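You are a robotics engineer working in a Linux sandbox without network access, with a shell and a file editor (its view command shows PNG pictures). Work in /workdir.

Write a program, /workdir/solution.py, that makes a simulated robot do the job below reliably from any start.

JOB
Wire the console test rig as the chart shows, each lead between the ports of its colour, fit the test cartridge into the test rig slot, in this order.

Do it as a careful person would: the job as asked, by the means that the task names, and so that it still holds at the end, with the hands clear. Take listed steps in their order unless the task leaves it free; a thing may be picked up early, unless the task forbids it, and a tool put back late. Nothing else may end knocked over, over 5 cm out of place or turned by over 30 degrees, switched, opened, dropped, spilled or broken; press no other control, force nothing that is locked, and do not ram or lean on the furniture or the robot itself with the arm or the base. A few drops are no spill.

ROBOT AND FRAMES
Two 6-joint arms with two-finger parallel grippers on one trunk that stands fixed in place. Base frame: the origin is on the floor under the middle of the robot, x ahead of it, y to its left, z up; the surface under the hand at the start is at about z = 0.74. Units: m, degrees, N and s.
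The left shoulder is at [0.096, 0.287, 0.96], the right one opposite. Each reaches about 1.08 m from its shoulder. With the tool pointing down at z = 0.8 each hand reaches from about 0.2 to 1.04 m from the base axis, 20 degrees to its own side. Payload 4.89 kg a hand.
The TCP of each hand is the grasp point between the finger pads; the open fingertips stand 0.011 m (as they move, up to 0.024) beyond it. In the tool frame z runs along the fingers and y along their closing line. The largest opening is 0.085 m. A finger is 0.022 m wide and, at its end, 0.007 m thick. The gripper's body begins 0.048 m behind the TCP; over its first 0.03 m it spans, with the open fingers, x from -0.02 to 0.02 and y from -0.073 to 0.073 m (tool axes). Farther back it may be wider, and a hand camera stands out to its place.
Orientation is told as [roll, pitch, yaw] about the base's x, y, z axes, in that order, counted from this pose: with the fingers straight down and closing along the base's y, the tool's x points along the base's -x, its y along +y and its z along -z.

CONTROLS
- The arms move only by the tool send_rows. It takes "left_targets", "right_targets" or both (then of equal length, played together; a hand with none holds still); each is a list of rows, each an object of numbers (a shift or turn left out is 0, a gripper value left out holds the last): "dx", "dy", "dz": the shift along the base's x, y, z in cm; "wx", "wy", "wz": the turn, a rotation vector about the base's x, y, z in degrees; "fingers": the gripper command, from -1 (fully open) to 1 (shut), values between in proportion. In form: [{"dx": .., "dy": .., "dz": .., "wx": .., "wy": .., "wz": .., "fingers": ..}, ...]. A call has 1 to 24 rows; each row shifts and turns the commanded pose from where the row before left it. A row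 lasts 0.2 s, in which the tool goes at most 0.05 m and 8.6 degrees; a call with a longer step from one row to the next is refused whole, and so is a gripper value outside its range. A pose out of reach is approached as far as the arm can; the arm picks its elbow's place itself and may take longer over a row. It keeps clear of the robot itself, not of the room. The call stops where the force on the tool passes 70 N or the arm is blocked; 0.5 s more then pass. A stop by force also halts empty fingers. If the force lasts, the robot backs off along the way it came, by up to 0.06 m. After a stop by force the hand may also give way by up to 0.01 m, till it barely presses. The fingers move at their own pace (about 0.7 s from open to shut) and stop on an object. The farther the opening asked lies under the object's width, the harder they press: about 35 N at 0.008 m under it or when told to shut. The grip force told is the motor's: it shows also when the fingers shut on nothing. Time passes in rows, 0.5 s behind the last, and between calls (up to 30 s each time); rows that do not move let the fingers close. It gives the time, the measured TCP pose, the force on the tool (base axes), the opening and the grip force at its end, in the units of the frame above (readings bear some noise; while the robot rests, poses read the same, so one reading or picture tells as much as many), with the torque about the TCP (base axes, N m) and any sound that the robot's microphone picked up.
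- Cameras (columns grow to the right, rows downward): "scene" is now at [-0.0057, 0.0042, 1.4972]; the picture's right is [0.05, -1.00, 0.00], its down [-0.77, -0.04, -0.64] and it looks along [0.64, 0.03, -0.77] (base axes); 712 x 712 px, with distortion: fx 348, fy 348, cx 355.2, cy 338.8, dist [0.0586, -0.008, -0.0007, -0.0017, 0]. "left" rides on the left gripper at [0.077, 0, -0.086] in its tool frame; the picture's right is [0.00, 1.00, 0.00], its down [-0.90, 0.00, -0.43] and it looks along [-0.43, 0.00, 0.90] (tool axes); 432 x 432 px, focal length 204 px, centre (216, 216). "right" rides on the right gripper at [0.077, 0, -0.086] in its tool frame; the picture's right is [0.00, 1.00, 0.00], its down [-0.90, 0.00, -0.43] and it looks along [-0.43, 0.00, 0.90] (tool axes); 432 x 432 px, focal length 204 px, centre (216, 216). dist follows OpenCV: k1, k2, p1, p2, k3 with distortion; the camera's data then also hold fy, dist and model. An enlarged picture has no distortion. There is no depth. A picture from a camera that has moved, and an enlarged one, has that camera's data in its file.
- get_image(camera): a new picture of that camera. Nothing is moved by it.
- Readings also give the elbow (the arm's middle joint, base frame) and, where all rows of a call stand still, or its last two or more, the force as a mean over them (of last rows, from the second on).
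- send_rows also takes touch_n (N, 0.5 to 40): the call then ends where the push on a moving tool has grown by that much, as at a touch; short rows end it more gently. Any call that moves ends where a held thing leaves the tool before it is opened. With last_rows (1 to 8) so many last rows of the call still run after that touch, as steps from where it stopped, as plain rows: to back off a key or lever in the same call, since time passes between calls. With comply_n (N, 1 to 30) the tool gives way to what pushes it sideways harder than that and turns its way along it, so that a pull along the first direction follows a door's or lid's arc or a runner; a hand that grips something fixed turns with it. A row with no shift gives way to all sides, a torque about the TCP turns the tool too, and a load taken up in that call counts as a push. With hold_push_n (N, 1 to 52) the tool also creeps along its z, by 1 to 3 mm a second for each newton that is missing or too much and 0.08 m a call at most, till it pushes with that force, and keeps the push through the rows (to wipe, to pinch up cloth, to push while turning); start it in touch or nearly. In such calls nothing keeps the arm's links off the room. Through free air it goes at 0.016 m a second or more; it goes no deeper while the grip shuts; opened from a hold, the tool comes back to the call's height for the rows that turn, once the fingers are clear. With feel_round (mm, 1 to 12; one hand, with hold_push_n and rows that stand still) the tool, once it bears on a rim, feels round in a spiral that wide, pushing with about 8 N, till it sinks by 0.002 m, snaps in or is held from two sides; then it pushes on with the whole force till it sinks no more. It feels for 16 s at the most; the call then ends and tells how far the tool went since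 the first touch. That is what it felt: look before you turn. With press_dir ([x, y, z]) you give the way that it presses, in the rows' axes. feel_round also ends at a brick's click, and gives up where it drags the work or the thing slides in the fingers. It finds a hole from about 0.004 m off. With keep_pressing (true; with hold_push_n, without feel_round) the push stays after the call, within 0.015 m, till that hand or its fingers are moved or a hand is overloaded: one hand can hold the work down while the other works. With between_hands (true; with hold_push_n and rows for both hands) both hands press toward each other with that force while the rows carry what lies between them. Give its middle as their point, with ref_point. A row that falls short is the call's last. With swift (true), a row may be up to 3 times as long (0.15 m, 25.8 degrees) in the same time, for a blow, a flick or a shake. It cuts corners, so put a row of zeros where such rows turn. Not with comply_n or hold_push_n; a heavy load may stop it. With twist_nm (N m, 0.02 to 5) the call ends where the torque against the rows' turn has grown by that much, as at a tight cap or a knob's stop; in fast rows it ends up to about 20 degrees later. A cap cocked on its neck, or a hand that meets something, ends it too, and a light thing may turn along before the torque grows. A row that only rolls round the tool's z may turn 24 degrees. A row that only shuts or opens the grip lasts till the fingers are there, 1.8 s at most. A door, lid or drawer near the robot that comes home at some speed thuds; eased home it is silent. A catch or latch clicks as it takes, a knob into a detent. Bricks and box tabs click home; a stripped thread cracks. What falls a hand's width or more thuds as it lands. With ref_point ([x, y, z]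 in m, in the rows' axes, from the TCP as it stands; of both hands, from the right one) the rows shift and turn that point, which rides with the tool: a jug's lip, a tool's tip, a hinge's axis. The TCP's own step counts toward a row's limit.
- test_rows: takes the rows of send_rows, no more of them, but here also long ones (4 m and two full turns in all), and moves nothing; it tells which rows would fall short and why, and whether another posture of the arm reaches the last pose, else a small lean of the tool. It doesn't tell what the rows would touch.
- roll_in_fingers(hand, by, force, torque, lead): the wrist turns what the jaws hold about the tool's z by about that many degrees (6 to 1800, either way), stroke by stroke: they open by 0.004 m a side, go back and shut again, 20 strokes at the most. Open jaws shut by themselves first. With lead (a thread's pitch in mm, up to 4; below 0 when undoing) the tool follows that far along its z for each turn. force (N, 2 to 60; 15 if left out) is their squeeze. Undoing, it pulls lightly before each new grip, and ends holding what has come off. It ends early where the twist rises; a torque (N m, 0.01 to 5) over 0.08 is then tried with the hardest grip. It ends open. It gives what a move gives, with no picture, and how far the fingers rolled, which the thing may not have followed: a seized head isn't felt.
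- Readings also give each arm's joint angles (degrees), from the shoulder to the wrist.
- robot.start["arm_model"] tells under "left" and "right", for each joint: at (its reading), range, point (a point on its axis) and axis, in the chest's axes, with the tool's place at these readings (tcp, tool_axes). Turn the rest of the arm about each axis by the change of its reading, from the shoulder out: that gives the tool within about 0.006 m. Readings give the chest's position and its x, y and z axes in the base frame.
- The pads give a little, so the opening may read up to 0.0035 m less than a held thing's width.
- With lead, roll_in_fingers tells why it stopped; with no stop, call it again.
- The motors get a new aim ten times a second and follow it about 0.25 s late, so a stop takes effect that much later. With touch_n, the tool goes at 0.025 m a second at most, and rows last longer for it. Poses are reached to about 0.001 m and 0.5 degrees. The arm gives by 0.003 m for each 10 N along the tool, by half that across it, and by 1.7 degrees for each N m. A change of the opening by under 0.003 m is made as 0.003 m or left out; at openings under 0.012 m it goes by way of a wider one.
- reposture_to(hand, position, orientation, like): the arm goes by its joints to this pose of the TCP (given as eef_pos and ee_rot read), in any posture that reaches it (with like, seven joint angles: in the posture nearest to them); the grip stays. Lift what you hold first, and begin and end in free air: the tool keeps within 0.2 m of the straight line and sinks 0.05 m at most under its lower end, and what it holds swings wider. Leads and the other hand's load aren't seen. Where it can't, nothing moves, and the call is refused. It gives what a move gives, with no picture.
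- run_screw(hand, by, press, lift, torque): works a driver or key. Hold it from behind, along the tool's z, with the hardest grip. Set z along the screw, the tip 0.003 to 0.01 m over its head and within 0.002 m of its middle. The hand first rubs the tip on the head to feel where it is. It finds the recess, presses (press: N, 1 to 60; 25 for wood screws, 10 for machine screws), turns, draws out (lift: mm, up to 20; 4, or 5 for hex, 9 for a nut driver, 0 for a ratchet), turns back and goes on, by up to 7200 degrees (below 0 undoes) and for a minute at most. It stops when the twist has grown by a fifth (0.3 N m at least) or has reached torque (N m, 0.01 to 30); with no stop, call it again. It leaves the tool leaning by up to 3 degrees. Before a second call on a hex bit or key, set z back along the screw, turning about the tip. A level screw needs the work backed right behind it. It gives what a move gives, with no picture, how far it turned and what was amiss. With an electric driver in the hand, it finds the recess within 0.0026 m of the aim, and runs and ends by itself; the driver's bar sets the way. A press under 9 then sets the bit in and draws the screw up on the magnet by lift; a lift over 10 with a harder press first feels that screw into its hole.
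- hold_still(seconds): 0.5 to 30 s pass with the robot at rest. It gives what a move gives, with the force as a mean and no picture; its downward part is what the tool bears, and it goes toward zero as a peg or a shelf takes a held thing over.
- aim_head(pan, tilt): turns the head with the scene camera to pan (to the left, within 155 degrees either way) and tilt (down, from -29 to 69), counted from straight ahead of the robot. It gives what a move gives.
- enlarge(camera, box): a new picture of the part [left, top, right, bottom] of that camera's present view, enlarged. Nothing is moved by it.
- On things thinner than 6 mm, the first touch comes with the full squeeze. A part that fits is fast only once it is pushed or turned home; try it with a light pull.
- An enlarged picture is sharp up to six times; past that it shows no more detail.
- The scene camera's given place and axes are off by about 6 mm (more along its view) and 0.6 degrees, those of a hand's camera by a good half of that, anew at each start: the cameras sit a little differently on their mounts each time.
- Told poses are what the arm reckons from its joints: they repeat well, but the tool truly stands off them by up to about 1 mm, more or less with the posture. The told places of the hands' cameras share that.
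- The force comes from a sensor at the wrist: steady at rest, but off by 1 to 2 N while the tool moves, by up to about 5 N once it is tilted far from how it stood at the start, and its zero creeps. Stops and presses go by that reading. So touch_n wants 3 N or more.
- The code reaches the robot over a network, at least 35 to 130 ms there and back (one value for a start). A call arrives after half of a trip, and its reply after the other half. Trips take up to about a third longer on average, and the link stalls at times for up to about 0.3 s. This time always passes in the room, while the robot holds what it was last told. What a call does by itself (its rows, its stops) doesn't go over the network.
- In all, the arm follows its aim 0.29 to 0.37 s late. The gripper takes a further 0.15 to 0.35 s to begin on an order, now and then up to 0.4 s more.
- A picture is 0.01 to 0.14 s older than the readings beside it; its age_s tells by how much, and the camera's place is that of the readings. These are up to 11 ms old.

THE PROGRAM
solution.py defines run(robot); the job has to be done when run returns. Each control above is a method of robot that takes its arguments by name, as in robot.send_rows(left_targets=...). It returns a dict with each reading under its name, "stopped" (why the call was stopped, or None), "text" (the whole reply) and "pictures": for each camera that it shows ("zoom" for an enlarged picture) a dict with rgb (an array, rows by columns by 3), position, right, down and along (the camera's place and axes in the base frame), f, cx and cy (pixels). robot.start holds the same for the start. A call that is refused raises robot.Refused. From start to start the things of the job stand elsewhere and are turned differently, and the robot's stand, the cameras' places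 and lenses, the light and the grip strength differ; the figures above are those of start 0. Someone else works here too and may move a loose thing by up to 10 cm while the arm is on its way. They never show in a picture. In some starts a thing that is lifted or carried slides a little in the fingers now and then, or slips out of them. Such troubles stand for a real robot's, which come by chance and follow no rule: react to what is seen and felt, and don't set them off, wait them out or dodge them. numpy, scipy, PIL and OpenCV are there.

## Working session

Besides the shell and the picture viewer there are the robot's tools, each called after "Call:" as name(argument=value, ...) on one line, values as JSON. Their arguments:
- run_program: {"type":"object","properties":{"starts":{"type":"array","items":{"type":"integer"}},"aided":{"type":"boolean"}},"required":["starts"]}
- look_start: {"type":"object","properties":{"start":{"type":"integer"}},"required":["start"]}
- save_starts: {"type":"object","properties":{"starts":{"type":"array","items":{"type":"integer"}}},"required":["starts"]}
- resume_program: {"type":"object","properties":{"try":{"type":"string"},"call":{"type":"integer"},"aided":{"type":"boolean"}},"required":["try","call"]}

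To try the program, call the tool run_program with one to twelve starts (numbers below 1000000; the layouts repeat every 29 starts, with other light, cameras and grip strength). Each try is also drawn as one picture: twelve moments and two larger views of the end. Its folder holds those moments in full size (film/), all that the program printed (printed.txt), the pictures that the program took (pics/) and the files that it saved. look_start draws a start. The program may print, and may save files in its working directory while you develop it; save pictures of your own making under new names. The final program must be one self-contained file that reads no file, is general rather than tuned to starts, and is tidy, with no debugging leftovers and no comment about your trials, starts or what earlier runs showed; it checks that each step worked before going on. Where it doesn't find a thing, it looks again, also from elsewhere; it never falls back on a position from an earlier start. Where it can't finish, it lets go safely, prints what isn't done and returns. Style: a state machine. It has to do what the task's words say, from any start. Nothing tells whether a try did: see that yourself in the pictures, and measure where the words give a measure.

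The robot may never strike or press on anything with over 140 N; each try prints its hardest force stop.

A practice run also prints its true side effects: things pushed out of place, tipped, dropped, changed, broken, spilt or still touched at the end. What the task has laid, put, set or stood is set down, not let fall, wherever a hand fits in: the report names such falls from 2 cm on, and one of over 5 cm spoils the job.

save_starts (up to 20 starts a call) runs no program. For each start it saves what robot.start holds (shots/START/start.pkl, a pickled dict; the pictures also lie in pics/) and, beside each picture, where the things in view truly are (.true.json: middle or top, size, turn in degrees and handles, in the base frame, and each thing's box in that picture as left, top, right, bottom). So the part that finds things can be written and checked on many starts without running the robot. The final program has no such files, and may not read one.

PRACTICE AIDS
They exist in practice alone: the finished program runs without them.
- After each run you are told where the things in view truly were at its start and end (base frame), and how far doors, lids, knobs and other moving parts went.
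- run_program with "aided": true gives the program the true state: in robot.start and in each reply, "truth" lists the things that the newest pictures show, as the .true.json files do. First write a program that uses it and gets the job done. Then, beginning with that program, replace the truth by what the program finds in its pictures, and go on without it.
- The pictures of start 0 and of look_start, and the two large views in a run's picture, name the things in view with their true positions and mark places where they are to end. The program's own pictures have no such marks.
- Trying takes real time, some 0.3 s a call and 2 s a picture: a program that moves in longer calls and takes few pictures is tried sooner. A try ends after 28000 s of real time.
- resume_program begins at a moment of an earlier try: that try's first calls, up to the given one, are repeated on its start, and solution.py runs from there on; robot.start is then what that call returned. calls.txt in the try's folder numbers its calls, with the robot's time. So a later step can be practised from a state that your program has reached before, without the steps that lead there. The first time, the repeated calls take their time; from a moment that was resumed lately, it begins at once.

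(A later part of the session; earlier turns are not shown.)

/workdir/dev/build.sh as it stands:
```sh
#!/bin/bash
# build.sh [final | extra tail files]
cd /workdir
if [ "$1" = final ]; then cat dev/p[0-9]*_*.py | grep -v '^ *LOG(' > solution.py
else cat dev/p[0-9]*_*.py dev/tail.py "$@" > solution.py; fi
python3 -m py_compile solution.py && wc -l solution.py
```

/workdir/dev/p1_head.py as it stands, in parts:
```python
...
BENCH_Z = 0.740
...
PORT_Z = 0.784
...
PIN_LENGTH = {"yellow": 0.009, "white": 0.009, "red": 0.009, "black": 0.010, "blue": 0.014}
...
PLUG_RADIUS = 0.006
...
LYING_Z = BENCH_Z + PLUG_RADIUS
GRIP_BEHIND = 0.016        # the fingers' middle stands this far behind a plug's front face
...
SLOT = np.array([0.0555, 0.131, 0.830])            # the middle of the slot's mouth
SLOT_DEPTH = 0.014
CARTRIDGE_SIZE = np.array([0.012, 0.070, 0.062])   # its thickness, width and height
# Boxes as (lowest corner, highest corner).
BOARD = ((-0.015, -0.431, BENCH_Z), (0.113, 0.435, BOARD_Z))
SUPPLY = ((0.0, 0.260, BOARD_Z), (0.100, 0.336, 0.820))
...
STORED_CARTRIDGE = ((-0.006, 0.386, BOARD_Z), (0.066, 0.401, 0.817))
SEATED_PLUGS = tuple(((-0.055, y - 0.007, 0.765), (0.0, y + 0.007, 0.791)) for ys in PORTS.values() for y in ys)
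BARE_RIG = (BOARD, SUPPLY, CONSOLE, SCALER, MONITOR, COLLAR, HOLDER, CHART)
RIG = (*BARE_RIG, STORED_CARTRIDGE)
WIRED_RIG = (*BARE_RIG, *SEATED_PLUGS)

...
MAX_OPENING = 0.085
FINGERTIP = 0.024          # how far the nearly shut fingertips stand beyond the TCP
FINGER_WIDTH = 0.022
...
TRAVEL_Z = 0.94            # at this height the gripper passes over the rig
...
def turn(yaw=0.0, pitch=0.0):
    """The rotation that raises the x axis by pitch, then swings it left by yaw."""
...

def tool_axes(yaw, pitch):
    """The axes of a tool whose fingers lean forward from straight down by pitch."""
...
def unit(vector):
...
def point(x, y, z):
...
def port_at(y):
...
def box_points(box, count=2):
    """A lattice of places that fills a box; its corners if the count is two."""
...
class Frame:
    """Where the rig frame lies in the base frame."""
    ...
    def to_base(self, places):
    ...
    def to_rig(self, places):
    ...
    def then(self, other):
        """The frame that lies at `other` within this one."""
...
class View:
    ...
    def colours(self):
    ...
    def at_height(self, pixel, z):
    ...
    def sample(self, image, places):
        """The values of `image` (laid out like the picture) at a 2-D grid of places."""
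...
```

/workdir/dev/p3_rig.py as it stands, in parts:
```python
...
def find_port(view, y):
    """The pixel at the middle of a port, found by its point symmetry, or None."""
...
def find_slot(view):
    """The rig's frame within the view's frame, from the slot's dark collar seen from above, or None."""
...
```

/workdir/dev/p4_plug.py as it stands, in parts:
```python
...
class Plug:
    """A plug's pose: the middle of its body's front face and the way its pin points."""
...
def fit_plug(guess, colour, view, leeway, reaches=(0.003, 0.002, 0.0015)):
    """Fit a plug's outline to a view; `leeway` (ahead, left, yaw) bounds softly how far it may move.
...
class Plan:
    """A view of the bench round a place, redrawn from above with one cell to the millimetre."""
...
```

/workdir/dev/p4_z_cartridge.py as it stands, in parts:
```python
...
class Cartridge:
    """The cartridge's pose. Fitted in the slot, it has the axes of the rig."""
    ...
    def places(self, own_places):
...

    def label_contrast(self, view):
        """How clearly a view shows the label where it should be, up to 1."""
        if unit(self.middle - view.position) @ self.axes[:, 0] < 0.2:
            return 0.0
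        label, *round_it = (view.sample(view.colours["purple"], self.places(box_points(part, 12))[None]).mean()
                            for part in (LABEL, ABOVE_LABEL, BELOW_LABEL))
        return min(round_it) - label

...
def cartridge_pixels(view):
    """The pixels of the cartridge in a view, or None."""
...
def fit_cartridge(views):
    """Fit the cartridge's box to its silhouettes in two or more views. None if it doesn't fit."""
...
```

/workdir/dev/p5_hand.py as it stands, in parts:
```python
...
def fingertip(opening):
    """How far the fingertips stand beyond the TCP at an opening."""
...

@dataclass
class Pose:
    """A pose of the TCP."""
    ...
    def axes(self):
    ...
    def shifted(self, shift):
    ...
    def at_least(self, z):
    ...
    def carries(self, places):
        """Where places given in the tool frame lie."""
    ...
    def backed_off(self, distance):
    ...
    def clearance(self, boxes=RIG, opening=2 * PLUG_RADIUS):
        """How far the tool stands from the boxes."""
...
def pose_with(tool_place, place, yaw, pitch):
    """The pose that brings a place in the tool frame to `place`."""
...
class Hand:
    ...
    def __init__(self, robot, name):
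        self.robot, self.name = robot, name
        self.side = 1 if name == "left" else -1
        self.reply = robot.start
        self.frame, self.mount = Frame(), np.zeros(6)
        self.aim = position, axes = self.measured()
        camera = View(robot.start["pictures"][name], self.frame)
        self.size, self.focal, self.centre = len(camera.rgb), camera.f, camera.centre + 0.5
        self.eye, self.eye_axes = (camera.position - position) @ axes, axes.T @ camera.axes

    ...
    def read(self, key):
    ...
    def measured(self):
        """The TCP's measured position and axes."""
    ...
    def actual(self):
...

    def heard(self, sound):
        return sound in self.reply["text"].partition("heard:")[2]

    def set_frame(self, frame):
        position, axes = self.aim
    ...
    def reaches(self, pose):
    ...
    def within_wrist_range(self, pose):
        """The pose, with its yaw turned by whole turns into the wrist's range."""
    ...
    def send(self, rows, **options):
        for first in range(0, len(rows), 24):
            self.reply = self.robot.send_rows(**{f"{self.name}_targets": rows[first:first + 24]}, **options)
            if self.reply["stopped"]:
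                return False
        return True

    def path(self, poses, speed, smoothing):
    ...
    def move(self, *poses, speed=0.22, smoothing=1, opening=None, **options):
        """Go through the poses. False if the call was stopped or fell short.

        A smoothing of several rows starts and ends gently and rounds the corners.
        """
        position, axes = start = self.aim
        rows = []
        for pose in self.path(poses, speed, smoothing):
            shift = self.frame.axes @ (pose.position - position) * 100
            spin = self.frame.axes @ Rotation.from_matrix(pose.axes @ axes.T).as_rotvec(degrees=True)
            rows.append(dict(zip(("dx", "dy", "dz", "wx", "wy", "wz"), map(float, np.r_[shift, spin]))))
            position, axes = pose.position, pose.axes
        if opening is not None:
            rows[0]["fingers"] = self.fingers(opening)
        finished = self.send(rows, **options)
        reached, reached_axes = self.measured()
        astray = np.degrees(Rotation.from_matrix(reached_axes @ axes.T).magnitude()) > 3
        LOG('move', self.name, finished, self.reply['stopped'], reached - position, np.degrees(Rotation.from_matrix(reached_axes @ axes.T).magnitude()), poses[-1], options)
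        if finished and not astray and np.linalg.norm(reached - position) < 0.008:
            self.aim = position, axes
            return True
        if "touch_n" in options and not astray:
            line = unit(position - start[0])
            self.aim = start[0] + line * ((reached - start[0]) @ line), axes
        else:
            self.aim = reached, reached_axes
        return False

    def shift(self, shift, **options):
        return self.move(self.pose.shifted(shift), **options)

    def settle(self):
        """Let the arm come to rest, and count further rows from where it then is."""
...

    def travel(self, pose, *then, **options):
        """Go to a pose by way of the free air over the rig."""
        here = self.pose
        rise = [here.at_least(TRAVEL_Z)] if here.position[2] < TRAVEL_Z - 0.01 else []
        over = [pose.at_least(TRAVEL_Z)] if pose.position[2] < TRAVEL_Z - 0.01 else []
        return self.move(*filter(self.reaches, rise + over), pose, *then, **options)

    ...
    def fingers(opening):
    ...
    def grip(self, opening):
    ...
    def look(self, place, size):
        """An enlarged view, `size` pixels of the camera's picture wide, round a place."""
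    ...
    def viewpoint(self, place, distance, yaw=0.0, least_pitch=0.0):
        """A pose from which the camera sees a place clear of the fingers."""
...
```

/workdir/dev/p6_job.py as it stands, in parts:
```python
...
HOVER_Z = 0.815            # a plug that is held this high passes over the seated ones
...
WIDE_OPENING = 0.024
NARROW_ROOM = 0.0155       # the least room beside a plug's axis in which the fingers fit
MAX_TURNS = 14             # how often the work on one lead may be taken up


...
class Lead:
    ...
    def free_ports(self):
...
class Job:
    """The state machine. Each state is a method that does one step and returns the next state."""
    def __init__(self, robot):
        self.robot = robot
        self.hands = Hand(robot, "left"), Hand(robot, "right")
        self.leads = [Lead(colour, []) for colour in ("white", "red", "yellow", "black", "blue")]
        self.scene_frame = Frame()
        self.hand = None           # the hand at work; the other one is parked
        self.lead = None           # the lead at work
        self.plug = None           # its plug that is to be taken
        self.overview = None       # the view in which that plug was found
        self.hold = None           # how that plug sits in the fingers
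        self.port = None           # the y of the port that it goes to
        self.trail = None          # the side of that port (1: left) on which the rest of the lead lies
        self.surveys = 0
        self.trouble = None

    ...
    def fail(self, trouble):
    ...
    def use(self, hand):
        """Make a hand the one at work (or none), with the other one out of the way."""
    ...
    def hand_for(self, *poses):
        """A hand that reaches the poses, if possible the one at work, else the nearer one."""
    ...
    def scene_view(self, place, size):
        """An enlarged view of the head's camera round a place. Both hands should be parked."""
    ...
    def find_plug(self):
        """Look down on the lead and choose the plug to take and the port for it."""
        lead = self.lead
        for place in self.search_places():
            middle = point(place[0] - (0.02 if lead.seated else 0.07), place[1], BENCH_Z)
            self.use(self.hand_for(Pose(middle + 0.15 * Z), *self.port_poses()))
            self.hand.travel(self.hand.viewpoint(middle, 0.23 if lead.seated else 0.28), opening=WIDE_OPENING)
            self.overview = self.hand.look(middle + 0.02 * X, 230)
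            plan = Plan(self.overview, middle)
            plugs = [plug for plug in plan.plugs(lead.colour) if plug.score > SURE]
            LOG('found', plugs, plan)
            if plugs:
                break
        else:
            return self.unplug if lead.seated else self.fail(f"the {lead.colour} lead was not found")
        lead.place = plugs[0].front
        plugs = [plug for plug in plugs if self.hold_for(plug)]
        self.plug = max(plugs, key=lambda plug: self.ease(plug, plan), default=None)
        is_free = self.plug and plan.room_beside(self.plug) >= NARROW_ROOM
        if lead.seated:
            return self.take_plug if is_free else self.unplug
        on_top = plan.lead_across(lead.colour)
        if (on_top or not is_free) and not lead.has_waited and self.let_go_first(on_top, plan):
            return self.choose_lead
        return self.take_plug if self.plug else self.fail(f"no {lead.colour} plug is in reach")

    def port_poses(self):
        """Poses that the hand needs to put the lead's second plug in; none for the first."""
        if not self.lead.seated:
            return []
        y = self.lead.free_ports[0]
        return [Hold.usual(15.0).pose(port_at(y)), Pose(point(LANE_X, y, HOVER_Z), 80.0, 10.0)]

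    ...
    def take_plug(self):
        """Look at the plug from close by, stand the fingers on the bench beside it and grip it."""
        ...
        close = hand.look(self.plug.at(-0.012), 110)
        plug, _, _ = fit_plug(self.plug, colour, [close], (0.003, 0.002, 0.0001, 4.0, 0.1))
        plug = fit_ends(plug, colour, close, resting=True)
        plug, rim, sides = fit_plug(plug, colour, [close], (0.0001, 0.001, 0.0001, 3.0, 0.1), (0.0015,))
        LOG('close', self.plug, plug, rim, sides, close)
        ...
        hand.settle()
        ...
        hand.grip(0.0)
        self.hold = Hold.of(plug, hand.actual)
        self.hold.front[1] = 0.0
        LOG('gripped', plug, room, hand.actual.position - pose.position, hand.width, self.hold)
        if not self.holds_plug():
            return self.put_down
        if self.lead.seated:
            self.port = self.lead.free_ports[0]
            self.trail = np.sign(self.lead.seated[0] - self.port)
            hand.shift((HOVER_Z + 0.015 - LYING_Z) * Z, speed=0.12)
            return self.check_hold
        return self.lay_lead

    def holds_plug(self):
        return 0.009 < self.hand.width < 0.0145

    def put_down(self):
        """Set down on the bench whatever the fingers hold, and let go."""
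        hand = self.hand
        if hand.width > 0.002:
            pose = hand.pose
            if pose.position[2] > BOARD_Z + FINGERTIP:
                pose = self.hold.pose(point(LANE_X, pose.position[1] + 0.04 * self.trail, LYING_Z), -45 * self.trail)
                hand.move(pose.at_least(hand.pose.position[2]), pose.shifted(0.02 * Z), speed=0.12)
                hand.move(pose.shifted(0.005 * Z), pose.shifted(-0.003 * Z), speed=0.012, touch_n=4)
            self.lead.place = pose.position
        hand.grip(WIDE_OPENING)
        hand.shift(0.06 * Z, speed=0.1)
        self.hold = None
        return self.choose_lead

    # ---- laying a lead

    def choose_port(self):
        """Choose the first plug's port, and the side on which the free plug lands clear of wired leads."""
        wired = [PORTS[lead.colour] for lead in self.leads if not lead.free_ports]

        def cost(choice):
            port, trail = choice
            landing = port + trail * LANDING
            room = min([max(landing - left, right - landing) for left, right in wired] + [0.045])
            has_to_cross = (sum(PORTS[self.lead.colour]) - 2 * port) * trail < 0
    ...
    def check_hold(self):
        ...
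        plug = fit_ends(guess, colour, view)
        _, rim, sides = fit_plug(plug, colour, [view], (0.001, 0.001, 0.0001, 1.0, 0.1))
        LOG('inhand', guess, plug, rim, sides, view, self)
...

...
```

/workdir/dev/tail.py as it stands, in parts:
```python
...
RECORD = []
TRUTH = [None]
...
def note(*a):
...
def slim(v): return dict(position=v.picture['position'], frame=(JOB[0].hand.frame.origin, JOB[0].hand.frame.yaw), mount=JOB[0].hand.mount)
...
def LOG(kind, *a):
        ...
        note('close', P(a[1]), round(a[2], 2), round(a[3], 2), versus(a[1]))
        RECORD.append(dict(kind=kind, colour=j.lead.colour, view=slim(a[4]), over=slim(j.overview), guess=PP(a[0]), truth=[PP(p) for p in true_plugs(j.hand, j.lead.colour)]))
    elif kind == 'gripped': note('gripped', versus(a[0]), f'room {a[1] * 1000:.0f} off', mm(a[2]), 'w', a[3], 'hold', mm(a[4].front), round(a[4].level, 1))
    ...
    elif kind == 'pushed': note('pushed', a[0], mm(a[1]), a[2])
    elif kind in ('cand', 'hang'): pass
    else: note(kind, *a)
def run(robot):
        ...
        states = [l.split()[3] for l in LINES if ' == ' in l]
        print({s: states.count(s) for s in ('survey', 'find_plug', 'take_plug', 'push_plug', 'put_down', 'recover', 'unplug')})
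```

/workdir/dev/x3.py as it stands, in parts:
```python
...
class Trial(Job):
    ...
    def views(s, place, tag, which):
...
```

```bash
cd /workdir; python3 - <<'E'
p='dev/p5_hand.py'; s=open(p).read()
old=s[s.index("        finished = self.send(rows, **options)\n"):s.index("    def shift(self")]
new='''        finished = self.send(rows, **options)
        reached, reached_axes = self.measured()
        on_course = Rotation.from_matrix(reached_axes @ axes.T).magnitude() < np.radians(3)
        feels = "touch_n" in options
        LOG('move', self.name, finished, self.reply['stopped'], reached - position, np.degrees(Rotation.from_matrix(reached_axes @ axes.T).magnitude()), poses[-1], options)
        if finished and on_course and (feels or np.linalg.norm(reached - position) < 0.008):
            self.aim = position, axes
            return True
        if feels and on_course:
            line = unit(position - start[0])
            self.aim = start[0] + line * ((reached - start[0]) @ line), axes
        else:
            self.aim = reached, reached_axes
        return False

'''
s=s.replace(old,new)
s=s.replace('''    def travel(self, pose''','''    def feel_in(self, way, force):
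        """Press the held thing along a way, and feel round with it till it sinks in."""
        self.send([{"dx": 0.0}] * 5, hold_push_n=force, feel_round=5, press_dir=(self.frame.axes @ way).tolist())
        self.aim = self.measured()

    def is_fast(self, way_out):
        """Whether the held thing has snapped in, and holds against a light pull."""
        if "snap" not in self.sounds:
            return False
        self.sounds = ""
        if not self.reply["stopped"]:
            self.move(self.actual, speed=0.02)
        gave_way = self.shift(0.008 * way_out, speed=0.003, touch_n=4)
        return not gave_way and "pop" not in self.sounds

    def travel(self, pose''')
s=s.replace('''    def heard(self, sound):
        return sound in self.reply["text"].partition("heard:")[2]

''','')
s=s.replace('''        self.reply = robot.start
''','''        self.reply = robot.start
        self.sounds = ""           # what was heard since this was last cleared
''')
s=s.replace('''            if self.reply["stopped"]:
                return False
        return True
''','''            self.sounds += self.reply["text"].partition("heard:")[2].partition("\\n")[0]
            if self.reply["stopped"]:
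                return False
        return True
''')
open(p,'w').write(s)

p='dev/p1_head.py'; s=open(p).read()
s=s.replace('''BOARD = ((''','''BENCH = ((-1.0, -1.0, 0.0), (1.0, 1.0, BENCH_Z))
BOARD = ((''').replace("WIRED_RIG = (*BARE_RIG, *SEATED_PLUGS)","WIRED_RIG = (*BARE_RIG, *SEATED_PLUGS, BENCH)")
open(p,'w').write(s)

p='dev/p4_z_cartridge.py'; s=open(p).read()
s=s.replace('''    def label_contrast(self, view):''','''    def shows_in(self, view):
        inside = self.places(0.7 * box_points((-CARTRIDGE_SIZE / 2, CARTRIDGE_SIZE / 2), 7))
        return view.sample(view.colours["purple"], inside[None]).mean() > 0.3

    def label_contrast(self, view):''')
open(p,'w').write(s)
E
cat > dev/p5_z_grasp.py <<'E'

# ------------------------------------------------------------------ holding things

@dataclass
class Hold:
    """How a plug sits in the fingers."""
    front: np.ndarray      # the middle of its front face, in the tool frame
    level: float           # the tool's pitch at which it is level

    @classmethod
    def of(cls, plug, pose):
        return cls((plug.front - pose.position) @ pose.axes, pose.pitch - plug.pitch)

    @classmethod
    def usual(cls, pitch):
        """The hold of a plug that lay flat while the fingers stood on the bench."""
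        lean = np.radians(pitch)
        depth = FINGERTIP - (PLUG_RADIUS - FINGER_WIDTH / 2 * np.sin(lean)) / np.cos(lean)
        return cls(depth * Z + GRIP_BEHIND * tool_axes(0.0, pitch)[0], pitch)

    def plug(self, pose):
        return Plug(pose.carries(self.front), pose.yaw, pose.pitch - self.level)

    def pose(self, front, yaw=0.0, nose_up=0.0):
        return pose_with(self.front, front, yaw, self.level + nose_up)


@dataclass
class Grasp:
    """A way to take the cartridge, and to stand it on one of its narrow sides."""
    pose: Pose
    width: float           # of the cartridge between the fingers
    foot: np.ndarray       # the middle of that side, in the tool frame
    level: float           # the tool's pitch at which that side is down
    slot_yaw: float        # the tool's yaw at which the cartridge goes into the slot; None if it can't

    @property
    def opening(self):
        return min(self.width + 0.014, MAX_OPENING)

    def standing(self, place, yaw):
        return pose_with(self.foot, place, yaw, self.level)


def ways_to_turn(cartridge):
    """Ways to take the cartridge and bring it nearer to upright, the best first.

    Each is the tool's yaw, its pitch at taking and at standing, the cartridge's axis between
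    the fingers, and the axis that is to point up, with its sign.
    """
    ways = []
    for (closing, upward), side, sign in product(((0, 2), (1, 2), (0, 1), (2, 1)), (1, -1), (1, -1)):
        across = side * cartridge.axes[:, closing]
        if abs(across[2]) > 0.35:
            continue
        yaw = np.degrees(np.arctan2(-across[0], across[1]))
        ahead, _, up = sign * cartridge.axes[:, upward] @ turn(yaw)
        lean = np.degrees(np.arctan2(-ahead, up))
        if abs(lean) < 3:
            lean = 0.0
        turns_left = 1 if upward == 1 else 2 if sign < 0 and cartridge.label_seen else 0
        for level in range(-50, 51, 5):
            if abs(lean + level) <= 55:
                fits_slot = cartridge.label_seen and (closing, turns_left, level) == (0, 0, 0)
                cost = (turns_left, not fits_slot, max(abs(level), abs(lean + level)) + abs(yaw) / 90)
                slot_yaw = -90.0 * side if fits_slot else None
                ways.append((cost, (yaw, lean + level, level, closing, upward, sign, slot_yaw)))
    return [way for _, way in sorted(ways, key=lambda entry: entry[0])]


def grasps(cartridge, hand):
    """The grasps that the hand can make clear of the rig and the bench, the best first."""
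    for yaw, pitch, level, closing, upward, sign, slot_yaw in ways_to_turn(cartridge):
        along = tool_axes(yaw, pitch)[:, 2]
        width = CARTRIDGE_SIZE[closing]
        entry = cartridge.middle - along / abs(2 * along @ cartridge.axes / CARTRIDGE_SIZE).max()
        foot = cartridge.middle - sign * cartridge.axes[:, upward] * CARTRIDGE_SIZE[upward] / 2
        for depth in np.arange(0.021, 0.003 if closing else 0.011, -0.002):
            pose = hand.within_wrist_range(pose_with(fingertip(width) * Z, entry + depth * along, yaw, pitch))
            grasp = Grasp(pose, width, (foot - pose.position) @ pose.axes * (1, 0, 1), level, slot_yaw)
            if not (hand.reaches(pose) and hand.reaches(pose.backed_off(0.05))):
                break
            if min(pose.backed_off(back).clearance(WIRED_RIG, grasp.opening) for back in (0.0, 0.02, 0.04)) > 0.003:
                yield grasp
                break
E
python3 - <<'E'
p='/workdir/dev/p6_job.py'; s=open(p).read()
a=s.index('@dataclass\nclass Hold:'); b=s.index('@dataclass\nclass Lead:')
s=s[:a]+s[b:]
s=s.replace('''MAX_TURNS = 14             # how often the work on one lead may be taken up
''','''MAX_TURNS = 14             # how often the work on one lead, or on the cartridge, may be taken up
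FREE_SPOT = point(0.040, 0.520, BENCH_Z)       # beside the rig, and clear once the leads are wired
''')
s=s.replace('''        self.overview = None       # the view in which that plug was found
''','')
s=s.replace('''        self.surveys = 0
''','''        self.pushes = 0            # how often it has been pushed in vain
        self.redone = []           # the ports whose plugs looked loose and were put in anew
        self.cartridge_place = np.mean(STORED_CARTRIDGE, axis=0)
        self.cartridge = None      # its pose as last seen
        self.grasp = None          # how it sits in the fingers
        self.cartridge_turns = 0
        self.surveys = 0
''')
s=s.replace('''            self.overview = self.hand.look(middle + 0.02 * X, 230)
            plan = Plan(self.overview, middle)
''','''            plan = Plan(self.hand.look(middle + 0.02 * X, 230), middle)
''')
s=s.replace("fit_plug(self.plug, colour, [close], (0.003, 0.002, 0.0001, 4.0, 0.1))","fit_plug(self.plug, colour, close, (0.003, 0.002, 4.0))")
s=s.replace("fit_plug(plug, colour, [close], (0.0001, 0.001, 0.0001, 3.0, 0.1), (0.0015,))","fit_plug(plug, colour, close, (0.0001, 0.001, 3.0), (0.0015,))")
s=s.replace("fit_plug(plug, colour, [view], (0.001, 0.001, 0.0001, 1.0, 0.1))","fit_plug(plug, colour, view, (0.001, 0.001, 1.0))")
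s=s.replace('''        self.hold.front[1] = 0.0
''','''        self.hold.front[1] = 0.0
        self.pushes = 0
''')
s=s.replace('''            return self.unplug if lead.seated else self.fail(f"the {lead.colour} lead was not found")''','''            return self.lay_anew() if lead.seated else self.fail(f"the {lead.colour} lead was not found")''')
s=s.replace('''return self.take_plug if is_free else self.unplug''','''return self.take_plug if is_free else self.lay_anew()''')
s=s.replace('''    def port_poses(self):''','''    def lay_anew(self):
        """The lead's free plug can't be taken where it is: the seated one has to come out."""
        self.port = self.lead.seated[0]
        return self.unplug

    def port_poses(self):''')
s=s.replace('''        if self.lead.seated:
            self.port = self.lead.free_ports[0]
            self.trail = np.sign(self.lead.seated[0] - self.port)
            hand.shift((HOVER_Z + 0.015 - LYING_Z) * Z, speed=0.12)
            return self.check_hold
        return self.lay_lead
''','''        return self.raise_plug if self.lead.seated else self.lay_lead

    def raise_plug(self):
        """Lift the second plug of a lead over the seated ones."""
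        self.port = self.lead.free_ports[0]
        self.trail = np.sign(self.lead.seated[0] - self.port)
        self.hand.shift((HOVER_Z + 0.015 - self.hold.plug(self.hand.pose).front[2]) * Z, speed=0.12)
        return self.check_hold
''')
a=s.index("        self.hold = Hold.of(plug, hand.actual)\n        return self.sight_port"); 
s=s[:a]+'''        self.hold = Hold.of(plug, hand.actual)
        stands_out = self.hold.pose(port_at(self.port)).clearance() > 0.001
        return self.sight_port if stands_out else self.put_down

    def sight_port(self):
        """See the port from close by, for the rig may have shifted."""
        hand, port = self.hand, port_at(self.port)
        for side in (self.trail, -self.trail):
            hand.move(pose_with(self.hold.front, point(-0.045, self.port + 0.06 * side, HOVER_Z), 0.0, 20.0), speed=0.12)
            view = hand.look(port, 90)
            pixel = find_port(view, self.port)
            LOG('port', None if pixel is None else view.at_height(pixel, PORT_Z) - port)
            if pixel is not None:
                hand.set_frame(hand.frame.then(Frame(view.at_height(pixel, PORT_Z) - port)))
                return self.push_plug
        self.put_down()
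        return self.choose_lead if self.sight_slot() else self.survey

    def push_plug(self):
        """Push the plug home: straight at first, and after a miss by feel. Then try it with a light pull."""
        hand = self.hand
        port, pin = port_at(self.port), PIN_LENGTH[self.lead.colour]
        nose_up = (1.0, 4.0, 8.0)[self.pushes]
        tip = self.hold.front + pin * tool_axes(0.0, self.hold.level)[0]

        def tip_at(x):
            return pose_with(tip, port + x * X, 0.0, self.hold.level + nose_up)

        before = tip_at(-0.012)
        hand.move(before.shifted((HOVER_Z - PORT_Z) * Z), before, speed=0.08)
        hand.settle()
        hand.move(tip_at(-0.003), speed=0.03)
        if not self.holds_plug():
            return self.recover
        hand.sounds = ""
        if self.pushes:
            hand.feel_in(X, 24)
        else:
            hand.move(tip_at(pin + 0.012), speed=0.008, touch_n=22)
        LOG('pushed', hand.sounds, self.hold.plug(hand.actual).front - port, hand.read('force'), self)
        if hand.is_fast(-X):
            return self.release_plug
        hand.shift(-(pin + 0.012) * X, speed=0.03)
        hand.shift((HOVER_Z - PORT_Z) * Z, speed=0.08)
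        self.pushes += 1
        return self.check_hold if self.pushes < 3 else self.put_down

    def release_plug(self):
        self.hand.grip(WIDE_OPENING)
        self.hand.shift(0.05 * Z - 0.01 * X, speed=0.08)
        self.lead.seated.append(self.port)
        self.hold = None
        return self.choose_lead

    def unplug(self):
        """Draw the plug out of its port, to put it in anew."""
        lead = self.lead
        self.hold, self.pushes = Hold.usual(lead.least_pitch), 0
        pose = self.hold.pose(port_at(self.port))
        self.use(self.hand_for(pose))
        hand = self.hand
        hand.travel(pose.shifted(0.03 * Z), opening=WIDE_OPENING)
        hand.move(pose, touch_n=5)
        hand.grip(0.0)
        lead.seated.remove(self.port)
        if not self.holds_plug():
            return self.recover
        hand.shift(-(PIN_LENGTH[lead.colour] + 0.02) * X, speed=0.02)
        return self.raise_plug if lead.seated else self.lay_lead

    def check_wiring(self):
        """Look down on the plugs, and put in anew any that is not home."""
        for middle in sorted((0.25, 0.10, -0.07, -0.23), key=lambda y: -y * self.hand.side):
            place = port_at(middle) - 0.03 * X
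            self.use(self.hand_for(Pose(port_at(middle) + 0.18 * Z)))
            self.hand.travel(self.hand.viewpoint(place, 0.26))
            view = self.hand.look(place, 130)
            LOG('wiring', view, middle)
        return self.find_cartridge

    # ---- the cartridge

    def sight_slot(self):
        """Measure the rig's place anew by the slot, seen from above. False if that was not found."""
        hand = self.hand
        for distance in (0.22, 0.28):
            hand.travel(hand.viewpoint(SLOT, distance))
            frame = find_slot(hand.look(SLOT, 130))
            LOG('slot', frame and (frame.to_base(SLOT) - SLOT, frame.yaw))
            if frame:
                hand.set_frame(hand.frame.then(frame))
                return True
        return False

    def cartridge_places(self):
        """Places at which to look for the cartridge, the likeliest first."""
        yield self.cartridge_place
        self.use(None)
        view = self.scene_view(point(0.0, 0.25, PORT_Z), 300)
        pixels = cartridge_pixels(view)
        if pixels is not None:
            yield view.at_height(pixels.mean(axis=0), PORT_Z)
        for x, y in ((0.08, 0.50), (0.12, 0.28), (0.12, 0.05), (-0.10, 0.10), (-0.10, 0.40)):
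            yield point(x, y, PORT_Z)

    def find_cartridge(self):
        """Look at the cartridge from above and from its sides, till its pose and its label are seen."""
        self.cartridge_turns += 1
        if self.cartridge_turns > MAX_TURNS:
            return self.fail("the cartridge could not be fitted")
        hand = self.hands[0]
        self.use(hand)
        self.sight_slot()
        for place in self.cartridge_places():
            self.use(hand)
            hand.travel(hand.viewpoint(place, 0.28), opening=MAX_OPENING)
            view = hand.look(place, 260)
            pixels = cartridge_pixels(view)
            if pixels is not None:
                break
        else:
            return self.find_cartridge if self.cartridge_turns < 3 else self.fail("the cartridge was not found")
        place = view.at_height(pixels.mean(axis=0), 0.81)
        views, self.cartridge = [], None
        for yaw, pitch in ((0, 0), (90, 35), (0, 35), (-90, 35), (-150, 30), (150, 30)):
            pose = hand.viewpoint(place, 0.22, yaw, pitch)
            if not hand.reaches(pose) or pose.clearance(WIRED_RIG, MAX_OPENING) < 0.02:
                continue
            hand.travel(pose)
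            view = hand.look(place, 170)
            if cartridge_pixels(view) is not None:
                views.append(view)
                self.cartridge = fit_cartridge(views) if len(views) > 1 else None
            if self.cartridge:
                place = self.cartridge.middle
                if self.cartridge.label_seen:
                    break
        self.cartridge_place = place
        LOG('cartridge', self.cartridge)
        return self.take_cartridge if self.cartridge else self.find_cartridge

    def standing_pose(self, grasp):
        """A pose in which the hand can stand the cartridge on the free spot, or None."""
        for yaw in (0, -45, 45, -90, 90, -135, 135):
            pose = grasp.standing(FREE_SPOT, yaw)
            poses = pose, pose.backed_off(0.05), pose.at_least(TRAVEL_Z)
            if all(map(self.hand.reaches, poses)) and pose.clearance(WIRED_RIG, grasp.opening) > 0.006:
                return pose
        return None

    def take_cartridge(self):
        """Grip the cartridge by its top if it stands upright; else so that it can be turned."""
        hand = self.hand
        grasp = next(filter(self.standing_pose, grasps(self.cartridge, hand)), None)
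        LOG('grasp', grasp)
        if not grasp:
            return self.fail("the fingers can't get at the cartridge")
        hand.travel(grasp.pose.backed_off(0.05), opening=grasp.opening)
        if not self.cartridge.shows_in(hand.look(self.cartridge.middle, 200)):
            return self.find_cartridge
        hand.settle()
        if not hand.move(grasp.pose, touch_n=4):
            hand.move(hand.pose.backed_off(0.002))
        hand.grip(0.0)
        self.grasp = grasp
        short = (grasp.pose.position - hand.actual.position) @ grasp.pose.axes[:, 2]
        LOG('taken', hand.width, short)
        if not self.holds_cartridge() or short > 0.008:
            return self.release_cartridge(self.find_cartridge)
        grasp.foot = (grasp.pose.carries(grasp.foot) - hand.actual.position) @ hand.actual.axes * (1, 0, 1)
        return self.stand_cartridge if grasp.slot_yaw is None else self.push_cartridge

    def holds_cartridge(self):
        return abs(self.hand.width - self.grasp.width) < 0.004

    def release_cartridge(self, next_state):
        """Open the fingers and draw them clear, then go on with the given state."""
        hand = self.hand
        hand.grip(self.grasp.opening)
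        hand.move(hand.pose.backed_off(0.05), speed=0.06)
        self.cartridge_place = hand.pose.carries(0.09 * Z)
        self.cartridge_place[2] = PORT_Z
        self.grasp = None
        return next_state

    def stand_cartridge(self):
        """Stand the cartridge on the bench beside the rig, to take it anew from there."""
        hand, pose = self.hand, self.standing_pose(self.grasp)
        hand.travel(pose.shifted(0.025 * Z), speed=0.1)
        if self.holds_cartridge():
            hand.move(pose.shifted(-0.008 * Z), speed=0.01, touch_n=4)
        return self.release_cartridge(self.find_cartridge)

    def push_cartridge(self):
        """Carry the cartridge to the slot and push it home: straight at first, and after a miss by feel."""
        hand, grasp = self.hand, self.grasp
        over = hand.within_wrist_range(grasp.standing(SLOT + 0.02 * Z, grasp.slot_yaw))
        lifted = hand.pose.shifted(0.02 * Z).at_least(over.position[2])
        hand.move(lifted, Pose(lifted.position, over.yaw), over, speed=0.1)
        if not self.holds_cartridge():
            return self.release_cartridge(self.find_cartridge)
        hand.settle()
        hand.move(over)
        hand.sounds = ""
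        hand.move(over.shifted(-(0.02 + SLOT_DEPTH + 0.009) * Z), speed=0.01, touch_n=24)
        LOG('cpush', hand.sounds, hand.actual.carries(grasp.foot) - SLOT, hand.read('force'))
        if "snap" not in hand.sounds and self.holds_cartridge():
            hand.move(hand.actual.shifted(0.003 * Z), speed=0.02)
            hand.feel_in(-Z, 26)
            LOG('cfeel', hand.sounds, hand.actual.carries(grasp.foot) - SLOT, hand.read('force'))
        if hand.is_fast(Z):
            return self.release_cartridge(self.check_cartridge)
        hand.move(over, speed=0.03)
        return self.stand_cartridge if self.holds_cartridge() else self.release_cartridge(self.find_cartridge)

    def check_cartridge(self):
        """See from the front that the cartridge stands in the slot and shows its label."""
        fitted = Cartridge(SLOT + (CARTRIDGE_SIZE[2] / 2 - SLOT_DEPTH) * Z, np.eye(3))
        for pitch in (35, 50):
            self.hand.travel(self.hand.viewpoint(fitted.middle, 0.24, 0.0, pitch), opening=MAX_OPENING)
            contrast = fitted.label_contrast(self.hand.look(fitted.middle, 130))
            LOG('label', contrast)
            if contrast > 0.35:
                return self.finish
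        return self.find_cartridge

    # ---- the end

    def finish(self):
        self.use(None)
        print("Done: the rig is wired and the cartridge is fitted.")

    def give_up(self):
        """Let go safely, clear the hands away and tell what is left."""
        if self.hold:
            self.put_down()
        if self.grasp:
            self.stand_cartridge()
        self.use(None)
        left = [f"the {lead.colour} lead" for lead in self.leads if lead.free_ports] + ["the cartridge"]
        print(f"Stopped, as {self.trouble}. Not done: {', '.join(left)}.")


def run(robot):
    Job(robot).run()
'''
open(p,'w').write(s)
p='/workdir/dev/tail.py'; s=open(p).read()
s=s.replace(" over=slim(j.overview),","")
s=s.replace("    elif kind in ('cand', 'hang'): pass","""    elif kind == 'wiring': RECORD.append(dict(kind=kind, view=slim(a[0]), middle=a[1], truth=[(t['name'], j.hand.frame.to_rig(np.array(t['centre']))) for t in TRUTH[0] or [] if 'plug' in t['name']]))
    elif kind == 'cartridge':
        t = [(j.hand.frame.to_rig(np.array(t['centre'])), t['tilt']) for t in TRUTH[0] or [] if 'cartridge' in t['name']]
        note(kind, a[0] and (a[0].middle, a[0].axes.T.round(2).tolist(), a[0].label_seen), t)
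    elif kind in ('cand', 'hang', 'collar'): pass""")
s=s.replace("'recover', 'unplug')})","'recover', 'unplug', 'find_cartridge', 'stand_cartridge') if s in states})")
open(p,'w').write(s)
E
dev/build.sh
```

```text
1578 solution.py
```

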